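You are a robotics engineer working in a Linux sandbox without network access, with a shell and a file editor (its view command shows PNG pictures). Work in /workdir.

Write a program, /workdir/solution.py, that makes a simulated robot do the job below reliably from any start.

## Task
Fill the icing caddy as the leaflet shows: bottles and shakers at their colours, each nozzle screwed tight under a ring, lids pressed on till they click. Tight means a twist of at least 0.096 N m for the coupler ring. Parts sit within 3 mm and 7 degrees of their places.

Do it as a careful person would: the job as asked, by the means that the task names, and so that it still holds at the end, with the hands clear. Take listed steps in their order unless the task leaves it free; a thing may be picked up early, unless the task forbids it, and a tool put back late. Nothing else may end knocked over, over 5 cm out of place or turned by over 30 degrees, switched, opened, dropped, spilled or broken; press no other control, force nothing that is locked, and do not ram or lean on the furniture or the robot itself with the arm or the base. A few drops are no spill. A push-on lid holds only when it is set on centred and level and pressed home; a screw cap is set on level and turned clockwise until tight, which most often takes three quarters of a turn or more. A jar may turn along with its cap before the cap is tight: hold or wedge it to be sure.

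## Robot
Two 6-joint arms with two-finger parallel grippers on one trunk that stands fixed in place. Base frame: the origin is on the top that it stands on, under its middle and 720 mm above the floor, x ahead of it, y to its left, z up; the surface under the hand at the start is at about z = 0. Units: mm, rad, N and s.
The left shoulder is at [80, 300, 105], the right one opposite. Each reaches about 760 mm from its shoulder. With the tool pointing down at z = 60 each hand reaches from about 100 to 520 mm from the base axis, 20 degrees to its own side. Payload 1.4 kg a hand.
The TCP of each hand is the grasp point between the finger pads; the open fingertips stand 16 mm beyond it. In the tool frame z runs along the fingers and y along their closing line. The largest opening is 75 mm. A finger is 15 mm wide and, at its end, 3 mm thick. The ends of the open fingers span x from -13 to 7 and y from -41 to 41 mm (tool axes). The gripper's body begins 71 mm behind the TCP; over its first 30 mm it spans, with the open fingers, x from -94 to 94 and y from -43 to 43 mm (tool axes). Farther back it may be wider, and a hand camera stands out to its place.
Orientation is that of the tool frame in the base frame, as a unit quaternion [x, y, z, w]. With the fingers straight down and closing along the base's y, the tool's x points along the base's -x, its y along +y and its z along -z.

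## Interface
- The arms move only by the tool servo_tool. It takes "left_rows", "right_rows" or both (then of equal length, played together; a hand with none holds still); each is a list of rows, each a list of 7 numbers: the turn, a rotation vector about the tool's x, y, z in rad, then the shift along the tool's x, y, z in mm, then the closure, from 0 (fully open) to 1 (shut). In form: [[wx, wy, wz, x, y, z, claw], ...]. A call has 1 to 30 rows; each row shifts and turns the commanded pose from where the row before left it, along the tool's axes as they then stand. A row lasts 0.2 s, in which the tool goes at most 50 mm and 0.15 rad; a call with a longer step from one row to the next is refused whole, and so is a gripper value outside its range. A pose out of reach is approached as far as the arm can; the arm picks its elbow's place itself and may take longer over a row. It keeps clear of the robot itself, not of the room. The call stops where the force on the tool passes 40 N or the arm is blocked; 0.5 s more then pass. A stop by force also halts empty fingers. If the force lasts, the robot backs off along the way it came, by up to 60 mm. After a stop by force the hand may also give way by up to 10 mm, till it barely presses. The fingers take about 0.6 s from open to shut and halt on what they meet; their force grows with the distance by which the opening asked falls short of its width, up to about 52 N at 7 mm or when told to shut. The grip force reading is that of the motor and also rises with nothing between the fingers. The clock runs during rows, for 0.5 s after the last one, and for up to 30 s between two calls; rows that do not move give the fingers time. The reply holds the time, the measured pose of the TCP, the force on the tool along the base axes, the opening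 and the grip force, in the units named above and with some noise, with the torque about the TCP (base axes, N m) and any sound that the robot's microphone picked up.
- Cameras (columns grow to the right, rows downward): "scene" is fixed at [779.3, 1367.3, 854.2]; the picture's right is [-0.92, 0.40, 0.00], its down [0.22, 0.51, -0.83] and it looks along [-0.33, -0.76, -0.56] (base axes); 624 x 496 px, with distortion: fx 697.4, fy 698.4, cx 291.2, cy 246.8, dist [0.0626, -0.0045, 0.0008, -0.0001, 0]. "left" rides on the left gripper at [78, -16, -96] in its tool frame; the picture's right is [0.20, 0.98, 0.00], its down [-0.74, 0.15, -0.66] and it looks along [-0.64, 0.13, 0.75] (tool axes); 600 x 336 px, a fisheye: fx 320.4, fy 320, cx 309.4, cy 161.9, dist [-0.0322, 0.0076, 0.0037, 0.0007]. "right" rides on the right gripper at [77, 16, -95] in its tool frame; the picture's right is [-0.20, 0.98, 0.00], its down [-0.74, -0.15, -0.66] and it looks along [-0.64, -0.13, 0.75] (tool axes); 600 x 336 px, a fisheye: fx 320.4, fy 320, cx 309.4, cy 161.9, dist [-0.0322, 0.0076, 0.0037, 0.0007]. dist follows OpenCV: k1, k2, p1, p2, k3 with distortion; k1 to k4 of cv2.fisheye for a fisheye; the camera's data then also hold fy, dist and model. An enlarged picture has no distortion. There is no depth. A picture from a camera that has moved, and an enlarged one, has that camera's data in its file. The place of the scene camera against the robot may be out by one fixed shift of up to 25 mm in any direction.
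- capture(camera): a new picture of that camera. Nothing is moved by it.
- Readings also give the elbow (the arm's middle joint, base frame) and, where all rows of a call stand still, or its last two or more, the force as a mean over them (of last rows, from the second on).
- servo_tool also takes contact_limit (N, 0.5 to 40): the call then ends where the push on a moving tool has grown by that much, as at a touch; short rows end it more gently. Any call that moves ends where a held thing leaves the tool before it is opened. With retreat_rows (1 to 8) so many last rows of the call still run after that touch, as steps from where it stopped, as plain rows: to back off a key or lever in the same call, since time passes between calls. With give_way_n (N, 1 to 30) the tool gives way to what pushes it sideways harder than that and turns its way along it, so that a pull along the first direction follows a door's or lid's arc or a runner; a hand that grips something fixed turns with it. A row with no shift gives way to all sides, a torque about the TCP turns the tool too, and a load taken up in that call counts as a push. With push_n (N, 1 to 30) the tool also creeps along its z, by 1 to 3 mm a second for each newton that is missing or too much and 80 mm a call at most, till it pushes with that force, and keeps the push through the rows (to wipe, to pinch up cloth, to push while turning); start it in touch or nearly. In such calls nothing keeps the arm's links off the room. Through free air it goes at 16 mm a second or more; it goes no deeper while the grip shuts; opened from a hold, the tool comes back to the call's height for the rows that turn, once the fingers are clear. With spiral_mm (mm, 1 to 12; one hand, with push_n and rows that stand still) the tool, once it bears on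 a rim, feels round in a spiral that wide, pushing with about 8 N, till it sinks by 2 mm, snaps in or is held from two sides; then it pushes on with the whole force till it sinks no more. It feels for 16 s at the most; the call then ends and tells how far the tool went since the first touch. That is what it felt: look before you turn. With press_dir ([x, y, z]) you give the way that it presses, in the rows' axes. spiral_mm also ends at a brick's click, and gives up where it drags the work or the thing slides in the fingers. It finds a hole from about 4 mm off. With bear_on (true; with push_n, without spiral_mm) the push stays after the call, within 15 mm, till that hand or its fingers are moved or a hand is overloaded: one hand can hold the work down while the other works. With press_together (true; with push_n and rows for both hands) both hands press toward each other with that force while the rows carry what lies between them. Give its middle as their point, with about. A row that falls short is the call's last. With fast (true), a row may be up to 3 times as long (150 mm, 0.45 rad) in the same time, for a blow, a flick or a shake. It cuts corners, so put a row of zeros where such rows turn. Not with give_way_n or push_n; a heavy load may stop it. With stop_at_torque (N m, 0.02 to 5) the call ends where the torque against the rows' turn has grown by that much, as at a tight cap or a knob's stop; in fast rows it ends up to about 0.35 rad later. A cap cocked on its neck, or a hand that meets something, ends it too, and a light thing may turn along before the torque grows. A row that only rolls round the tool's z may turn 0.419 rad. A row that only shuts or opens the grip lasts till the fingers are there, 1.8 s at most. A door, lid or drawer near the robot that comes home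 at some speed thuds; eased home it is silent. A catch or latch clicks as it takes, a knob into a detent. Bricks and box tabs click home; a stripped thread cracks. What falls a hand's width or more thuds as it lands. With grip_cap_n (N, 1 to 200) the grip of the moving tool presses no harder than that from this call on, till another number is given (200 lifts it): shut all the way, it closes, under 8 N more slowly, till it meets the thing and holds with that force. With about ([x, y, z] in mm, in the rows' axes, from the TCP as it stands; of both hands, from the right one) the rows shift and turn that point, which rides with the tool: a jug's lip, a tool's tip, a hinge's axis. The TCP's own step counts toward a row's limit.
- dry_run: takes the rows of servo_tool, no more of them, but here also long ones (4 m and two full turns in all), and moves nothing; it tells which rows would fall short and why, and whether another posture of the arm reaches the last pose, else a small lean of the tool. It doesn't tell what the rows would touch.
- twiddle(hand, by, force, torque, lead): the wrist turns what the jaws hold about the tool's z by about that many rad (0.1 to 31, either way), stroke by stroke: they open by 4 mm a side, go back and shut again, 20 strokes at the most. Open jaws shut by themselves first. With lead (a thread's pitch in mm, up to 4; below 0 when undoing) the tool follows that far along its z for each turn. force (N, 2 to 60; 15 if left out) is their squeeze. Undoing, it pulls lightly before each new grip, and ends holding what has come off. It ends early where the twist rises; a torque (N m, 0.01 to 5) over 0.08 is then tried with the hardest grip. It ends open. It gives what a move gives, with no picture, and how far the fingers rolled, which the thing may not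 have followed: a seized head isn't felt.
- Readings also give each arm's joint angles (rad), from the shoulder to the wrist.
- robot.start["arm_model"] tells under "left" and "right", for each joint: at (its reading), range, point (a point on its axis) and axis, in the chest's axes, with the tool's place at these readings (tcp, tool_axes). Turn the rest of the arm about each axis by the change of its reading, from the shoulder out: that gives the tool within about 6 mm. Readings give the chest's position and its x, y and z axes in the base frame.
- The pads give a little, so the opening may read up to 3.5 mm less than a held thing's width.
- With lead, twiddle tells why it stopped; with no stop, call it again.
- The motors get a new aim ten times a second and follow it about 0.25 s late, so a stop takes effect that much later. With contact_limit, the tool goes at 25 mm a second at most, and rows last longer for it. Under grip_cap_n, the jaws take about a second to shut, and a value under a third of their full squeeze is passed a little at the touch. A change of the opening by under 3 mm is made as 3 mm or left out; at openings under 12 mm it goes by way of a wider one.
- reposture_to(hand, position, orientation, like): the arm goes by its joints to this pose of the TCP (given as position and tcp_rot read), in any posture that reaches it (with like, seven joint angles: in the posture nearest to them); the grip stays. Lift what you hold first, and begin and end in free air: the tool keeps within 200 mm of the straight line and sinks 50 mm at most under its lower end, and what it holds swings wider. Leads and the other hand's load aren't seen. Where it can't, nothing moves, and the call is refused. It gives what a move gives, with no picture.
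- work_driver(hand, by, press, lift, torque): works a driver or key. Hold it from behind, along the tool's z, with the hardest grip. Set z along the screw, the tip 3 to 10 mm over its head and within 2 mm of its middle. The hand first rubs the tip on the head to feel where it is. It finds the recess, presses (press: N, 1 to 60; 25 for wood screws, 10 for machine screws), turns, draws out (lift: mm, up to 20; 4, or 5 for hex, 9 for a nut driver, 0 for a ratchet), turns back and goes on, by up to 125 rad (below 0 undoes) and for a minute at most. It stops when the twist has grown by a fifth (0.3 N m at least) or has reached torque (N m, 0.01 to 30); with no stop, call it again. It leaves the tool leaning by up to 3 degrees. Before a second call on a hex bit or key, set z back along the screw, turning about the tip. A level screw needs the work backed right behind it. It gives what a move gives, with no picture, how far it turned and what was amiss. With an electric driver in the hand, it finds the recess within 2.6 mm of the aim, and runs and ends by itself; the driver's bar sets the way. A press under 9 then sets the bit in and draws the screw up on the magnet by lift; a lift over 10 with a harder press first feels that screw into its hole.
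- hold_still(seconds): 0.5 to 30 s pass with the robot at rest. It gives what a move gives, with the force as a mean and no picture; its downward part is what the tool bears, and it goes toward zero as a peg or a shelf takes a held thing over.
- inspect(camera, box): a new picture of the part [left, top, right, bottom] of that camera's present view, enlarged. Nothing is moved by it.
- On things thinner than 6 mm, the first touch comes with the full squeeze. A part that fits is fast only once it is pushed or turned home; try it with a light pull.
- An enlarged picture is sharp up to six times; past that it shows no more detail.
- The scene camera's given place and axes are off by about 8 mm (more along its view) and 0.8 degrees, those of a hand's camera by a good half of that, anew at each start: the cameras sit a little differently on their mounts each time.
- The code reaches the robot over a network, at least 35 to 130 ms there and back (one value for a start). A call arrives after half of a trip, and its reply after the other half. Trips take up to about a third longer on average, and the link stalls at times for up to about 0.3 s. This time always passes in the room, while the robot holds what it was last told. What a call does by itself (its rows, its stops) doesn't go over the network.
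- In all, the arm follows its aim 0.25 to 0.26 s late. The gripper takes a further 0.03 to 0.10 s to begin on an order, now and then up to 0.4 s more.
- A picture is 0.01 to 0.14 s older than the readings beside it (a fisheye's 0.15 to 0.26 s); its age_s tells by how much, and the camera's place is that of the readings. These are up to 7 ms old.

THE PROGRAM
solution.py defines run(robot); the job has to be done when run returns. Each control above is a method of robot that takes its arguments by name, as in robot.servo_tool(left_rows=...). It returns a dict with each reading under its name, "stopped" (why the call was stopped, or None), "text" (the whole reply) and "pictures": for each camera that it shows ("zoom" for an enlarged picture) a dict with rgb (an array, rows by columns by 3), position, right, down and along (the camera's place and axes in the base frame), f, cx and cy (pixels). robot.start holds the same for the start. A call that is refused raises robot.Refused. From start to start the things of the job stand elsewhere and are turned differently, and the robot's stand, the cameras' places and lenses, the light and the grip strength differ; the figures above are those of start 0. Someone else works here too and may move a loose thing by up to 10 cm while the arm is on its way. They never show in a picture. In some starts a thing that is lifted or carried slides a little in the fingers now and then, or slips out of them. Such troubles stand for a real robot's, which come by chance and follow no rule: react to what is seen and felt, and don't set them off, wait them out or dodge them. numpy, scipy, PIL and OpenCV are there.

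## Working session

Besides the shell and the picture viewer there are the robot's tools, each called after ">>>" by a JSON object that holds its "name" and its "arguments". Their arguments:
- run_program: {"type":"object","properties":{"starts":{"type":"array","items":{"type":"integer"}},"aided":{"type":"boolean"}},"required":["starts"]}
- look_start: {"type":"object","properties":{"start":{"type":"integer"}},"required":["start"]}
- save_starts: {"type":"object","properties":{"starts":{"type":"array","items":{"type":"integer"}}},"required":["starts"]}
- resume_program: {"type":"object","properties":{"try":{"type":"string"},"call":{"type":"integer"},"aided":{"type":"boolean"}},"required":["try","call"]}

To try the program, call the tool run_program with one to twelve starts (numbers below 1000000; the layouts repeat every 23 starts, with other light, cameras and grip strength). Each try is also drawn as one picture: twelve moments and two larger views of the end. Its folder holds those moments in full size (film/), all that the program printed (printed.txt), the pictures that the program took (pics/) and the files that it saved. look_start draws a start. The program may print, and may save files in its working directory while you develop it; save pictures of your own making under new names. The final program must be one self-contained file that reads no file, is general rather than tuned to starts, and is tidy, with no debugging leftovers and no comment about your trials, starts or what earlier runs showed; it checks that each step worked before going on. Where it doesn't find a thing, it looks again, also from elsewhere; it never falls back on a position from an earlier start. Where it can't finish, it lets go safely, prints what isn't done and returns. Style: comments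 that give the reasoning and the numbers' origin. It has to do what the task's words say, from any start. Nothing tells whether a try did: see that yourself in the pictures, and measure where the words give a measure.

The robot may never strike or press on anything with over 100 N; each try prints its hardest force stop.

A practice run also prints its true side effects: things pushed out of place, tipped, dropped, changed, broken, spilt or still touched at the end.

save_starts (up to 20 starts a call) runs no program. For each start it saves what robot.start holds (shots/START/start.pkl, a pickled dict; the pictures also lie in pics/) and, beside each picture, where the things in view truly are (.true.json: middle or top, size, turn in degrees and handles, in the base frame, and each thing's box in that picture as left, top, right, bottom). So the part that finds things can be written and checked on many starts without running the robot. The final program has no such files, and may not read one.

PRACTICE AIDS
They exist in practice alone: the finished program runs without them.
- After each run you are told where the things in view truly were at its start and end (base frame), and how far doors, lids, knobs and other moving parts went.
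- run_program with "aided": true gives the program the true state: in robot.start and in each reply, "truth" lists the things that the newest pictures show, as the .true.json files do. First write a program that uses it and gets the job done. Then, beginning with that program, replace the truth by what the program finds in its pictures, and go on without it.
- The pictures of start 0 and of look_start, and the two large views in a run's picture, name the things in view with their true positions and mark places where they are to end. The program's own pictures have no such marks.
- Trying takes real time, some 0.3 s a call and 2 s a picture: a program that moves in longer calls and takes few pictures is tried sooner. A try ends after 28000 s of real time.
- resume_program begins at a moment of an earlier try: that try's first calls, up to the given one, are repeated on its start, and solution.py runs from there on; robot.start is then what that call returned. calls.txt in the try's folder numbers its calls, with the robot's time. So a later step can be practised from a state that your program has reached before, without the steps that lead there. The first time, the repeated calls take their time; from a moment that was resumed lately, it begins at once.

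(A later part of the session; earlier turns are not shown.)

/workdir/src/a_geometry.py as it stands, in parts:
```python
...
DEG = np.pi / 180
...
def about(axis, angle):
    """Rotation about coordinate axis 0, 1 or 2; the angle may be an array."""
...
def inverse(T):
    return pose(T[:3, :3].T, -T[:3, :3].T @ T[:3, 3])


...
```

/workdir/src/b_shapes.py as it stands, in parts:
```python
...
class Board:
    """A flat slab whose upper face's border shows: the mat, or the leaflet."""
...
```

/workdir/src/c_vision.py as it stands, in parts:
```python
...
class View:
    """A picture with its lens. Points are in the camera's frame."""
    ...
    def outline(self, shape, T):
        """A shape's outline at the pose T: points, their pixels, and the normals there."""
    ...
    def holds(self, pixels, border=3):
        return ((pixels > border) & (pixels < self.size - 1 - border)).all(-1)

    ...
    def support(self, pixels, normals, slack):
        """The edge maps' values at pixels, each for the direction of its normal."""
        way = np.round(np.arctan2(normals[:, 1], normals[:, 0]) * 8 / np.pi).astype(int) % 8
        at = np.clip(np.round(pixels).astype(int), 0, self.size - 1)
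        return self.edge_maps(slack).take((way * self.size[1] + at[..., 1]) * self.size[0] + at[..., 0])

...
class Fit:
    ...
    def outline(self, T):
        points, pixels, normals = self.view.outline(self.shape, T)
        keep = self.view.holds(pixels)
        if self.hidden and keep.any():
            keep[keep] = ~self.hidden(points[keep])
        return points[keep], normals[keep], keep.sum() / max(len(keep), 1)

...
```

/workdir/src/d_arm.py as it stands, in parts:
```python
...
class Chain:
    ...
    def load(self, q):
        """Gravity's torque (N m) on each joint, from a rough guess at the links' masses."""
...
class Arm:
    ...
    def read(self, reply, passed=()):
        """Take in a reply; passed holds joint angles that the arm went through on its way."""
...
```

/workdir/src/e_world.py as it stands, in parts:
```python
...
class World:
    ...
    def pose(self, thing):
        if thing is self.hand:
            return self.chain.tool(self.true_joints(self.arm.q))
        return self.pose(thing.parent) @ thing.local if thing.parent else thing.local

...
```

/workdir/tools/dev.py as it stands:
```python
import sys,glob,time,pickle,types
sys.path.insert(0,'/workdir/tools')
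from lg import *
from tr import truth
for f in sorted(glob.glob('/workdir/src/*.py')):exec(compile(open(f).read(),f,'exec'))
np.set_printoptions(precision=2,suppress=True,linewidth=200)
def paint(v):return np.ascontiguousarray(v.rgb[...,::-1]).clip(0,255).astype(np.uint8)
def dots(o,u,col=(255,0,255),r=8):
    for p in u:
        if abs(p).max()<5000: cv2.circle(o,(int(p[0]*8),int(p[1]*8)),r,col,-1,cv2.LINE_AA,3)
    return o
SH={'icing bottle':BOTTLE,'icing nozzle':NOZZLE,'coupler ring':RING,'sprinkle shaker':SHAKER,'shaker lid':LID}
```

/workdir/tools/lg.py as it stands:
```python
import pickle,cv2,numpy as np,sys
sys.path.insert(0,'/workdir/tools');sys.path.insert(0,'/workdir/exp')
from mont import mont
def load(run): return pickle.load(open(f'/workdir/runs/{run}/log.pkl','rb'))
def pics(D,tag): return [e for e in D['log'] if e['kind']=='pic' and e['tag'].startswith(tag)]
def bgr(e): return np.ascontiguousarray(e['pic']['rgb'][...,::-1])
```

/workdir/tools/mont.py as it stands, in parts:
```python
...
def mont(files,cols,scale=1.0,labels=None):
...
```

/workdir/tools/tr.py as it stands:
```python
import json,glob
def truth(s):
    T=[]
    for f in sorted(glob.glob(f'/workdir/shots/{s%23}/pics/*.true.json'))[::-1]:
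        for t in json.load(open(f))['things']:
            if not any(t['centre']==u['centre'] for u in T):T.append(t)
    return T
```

View /workdir/v/a.png

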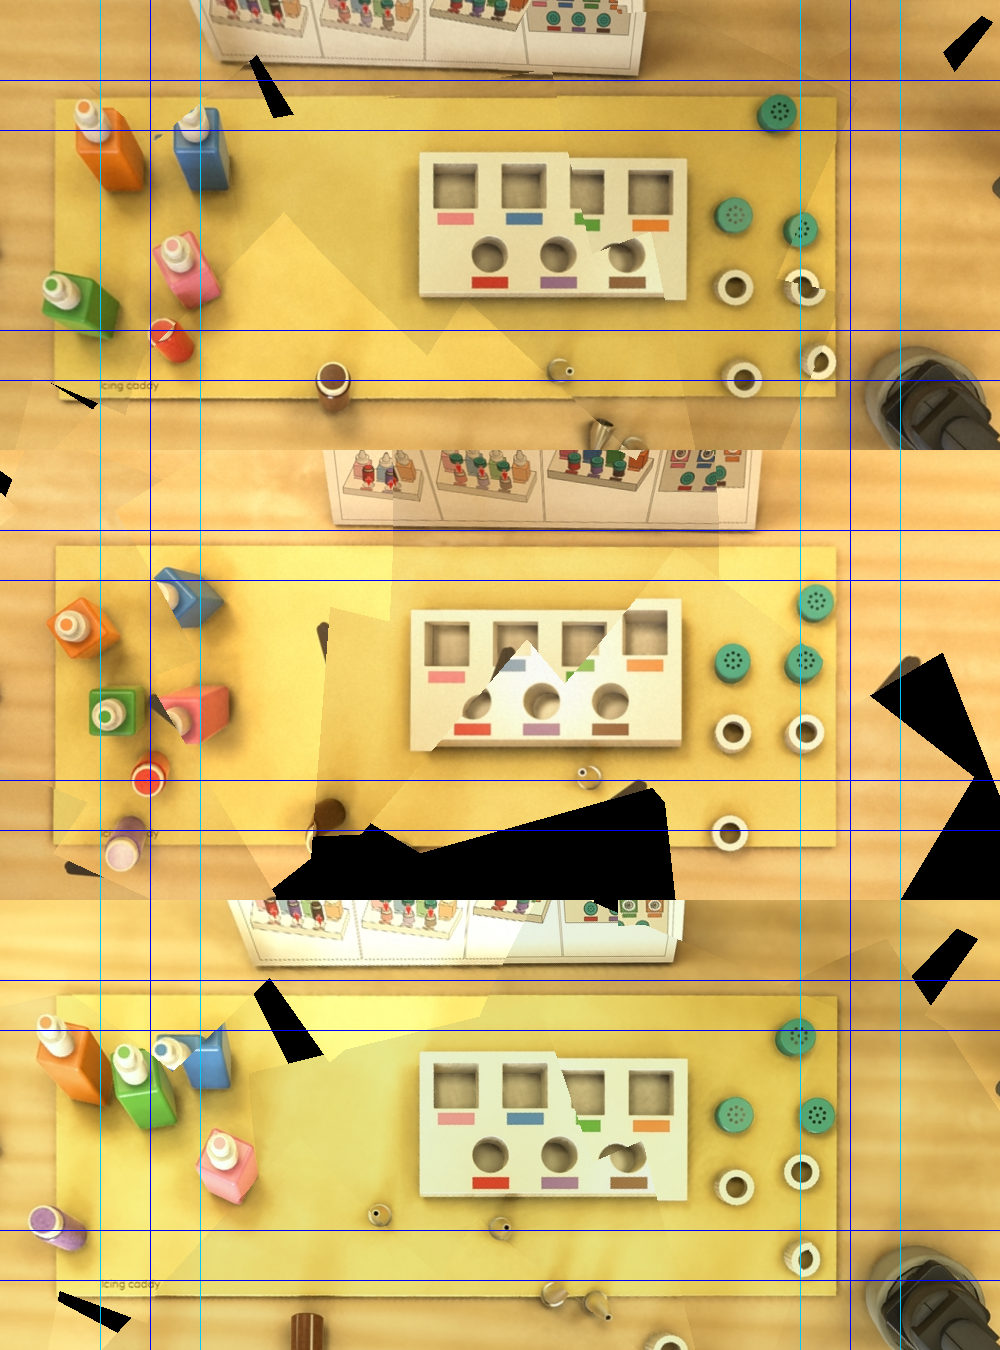

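```bash
cd /workdir; export OPENBLAS_NUM_THREADS=1; cat > exp/h3.py <<'E'
exec(open('tools/dev.py').read())
from scipy.optimize import minimize
K=pickle.load(open('exp/h2.pkl','rb'));ims=[]
for (run,V),x0 in zip(K.items(),((-121,162,-1.7),(-6,153,-.5),(-83,166,.5))):
    V=[(View(dict(rgb=r,f=f[0],cx=c[0],cy=c[1],right=[1,0,0],down=[0,1,0],along=[0,0,1],position=[0,0,0])),T) for r,f,c,T in V]
    def P(x):return pose(about(2,x[2]*DEG)@about(0,x[3]*DEG),[x[0],x[1],x[4]])@pose(p=[0,x[5]/2,0])
    def sc(x,sl):
        B=Board(x[6],x[5],0);s=0
        for v,c in V:
            p,u,n=v.outline(B,inverse(c)@P(x));k=v.holds(u)&(p[:,2]>50)
            if k.any():s+=v.support(u[k],n[k],sl).sum()
        return -s
    x=min((np.array([*x0,a,3,h,420.]) for a in range(50,80,2) for h in range(270,320,8)),key=lambda x:sc(x,5))
    for sl in(5,3,2,1):x=minimize(sc,x,args=(sl,),method='Nelder-Mead',options=dict(initial_simplex=x+np.r_[np.zeros((1,7)),np.diag([1,1,.3,.5,1,1,1])*sl],maxfev=300)).x
    print(x,sc(x,1))
    for v,c in sorted(V,key=lambda a:-a[0].holds(a[0].outline(Board(x[6],x[5],0),inverse(a[1])@P(x))[1]).sum())[:2]:ims.append(dots(paint(v),v.outline(Board(x[6],x[5],0),inverse(c)@P(x))[1],r=14)[:400])
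cv2.imwrite('v/a.png',mont(ims,3,.7))
E
python3 exp/h3.py
```

```text
[-119.66  164.6    -2.67   63.08   -4.23  272.96  417.14] -183.38779
[ -3.63 156.23  -1.04  59.45  -6.45 272.37 420.84] -266.6731
[-78.67 166.14   0.59  62.76   1.49 271.61 413.56] -165.77553
```

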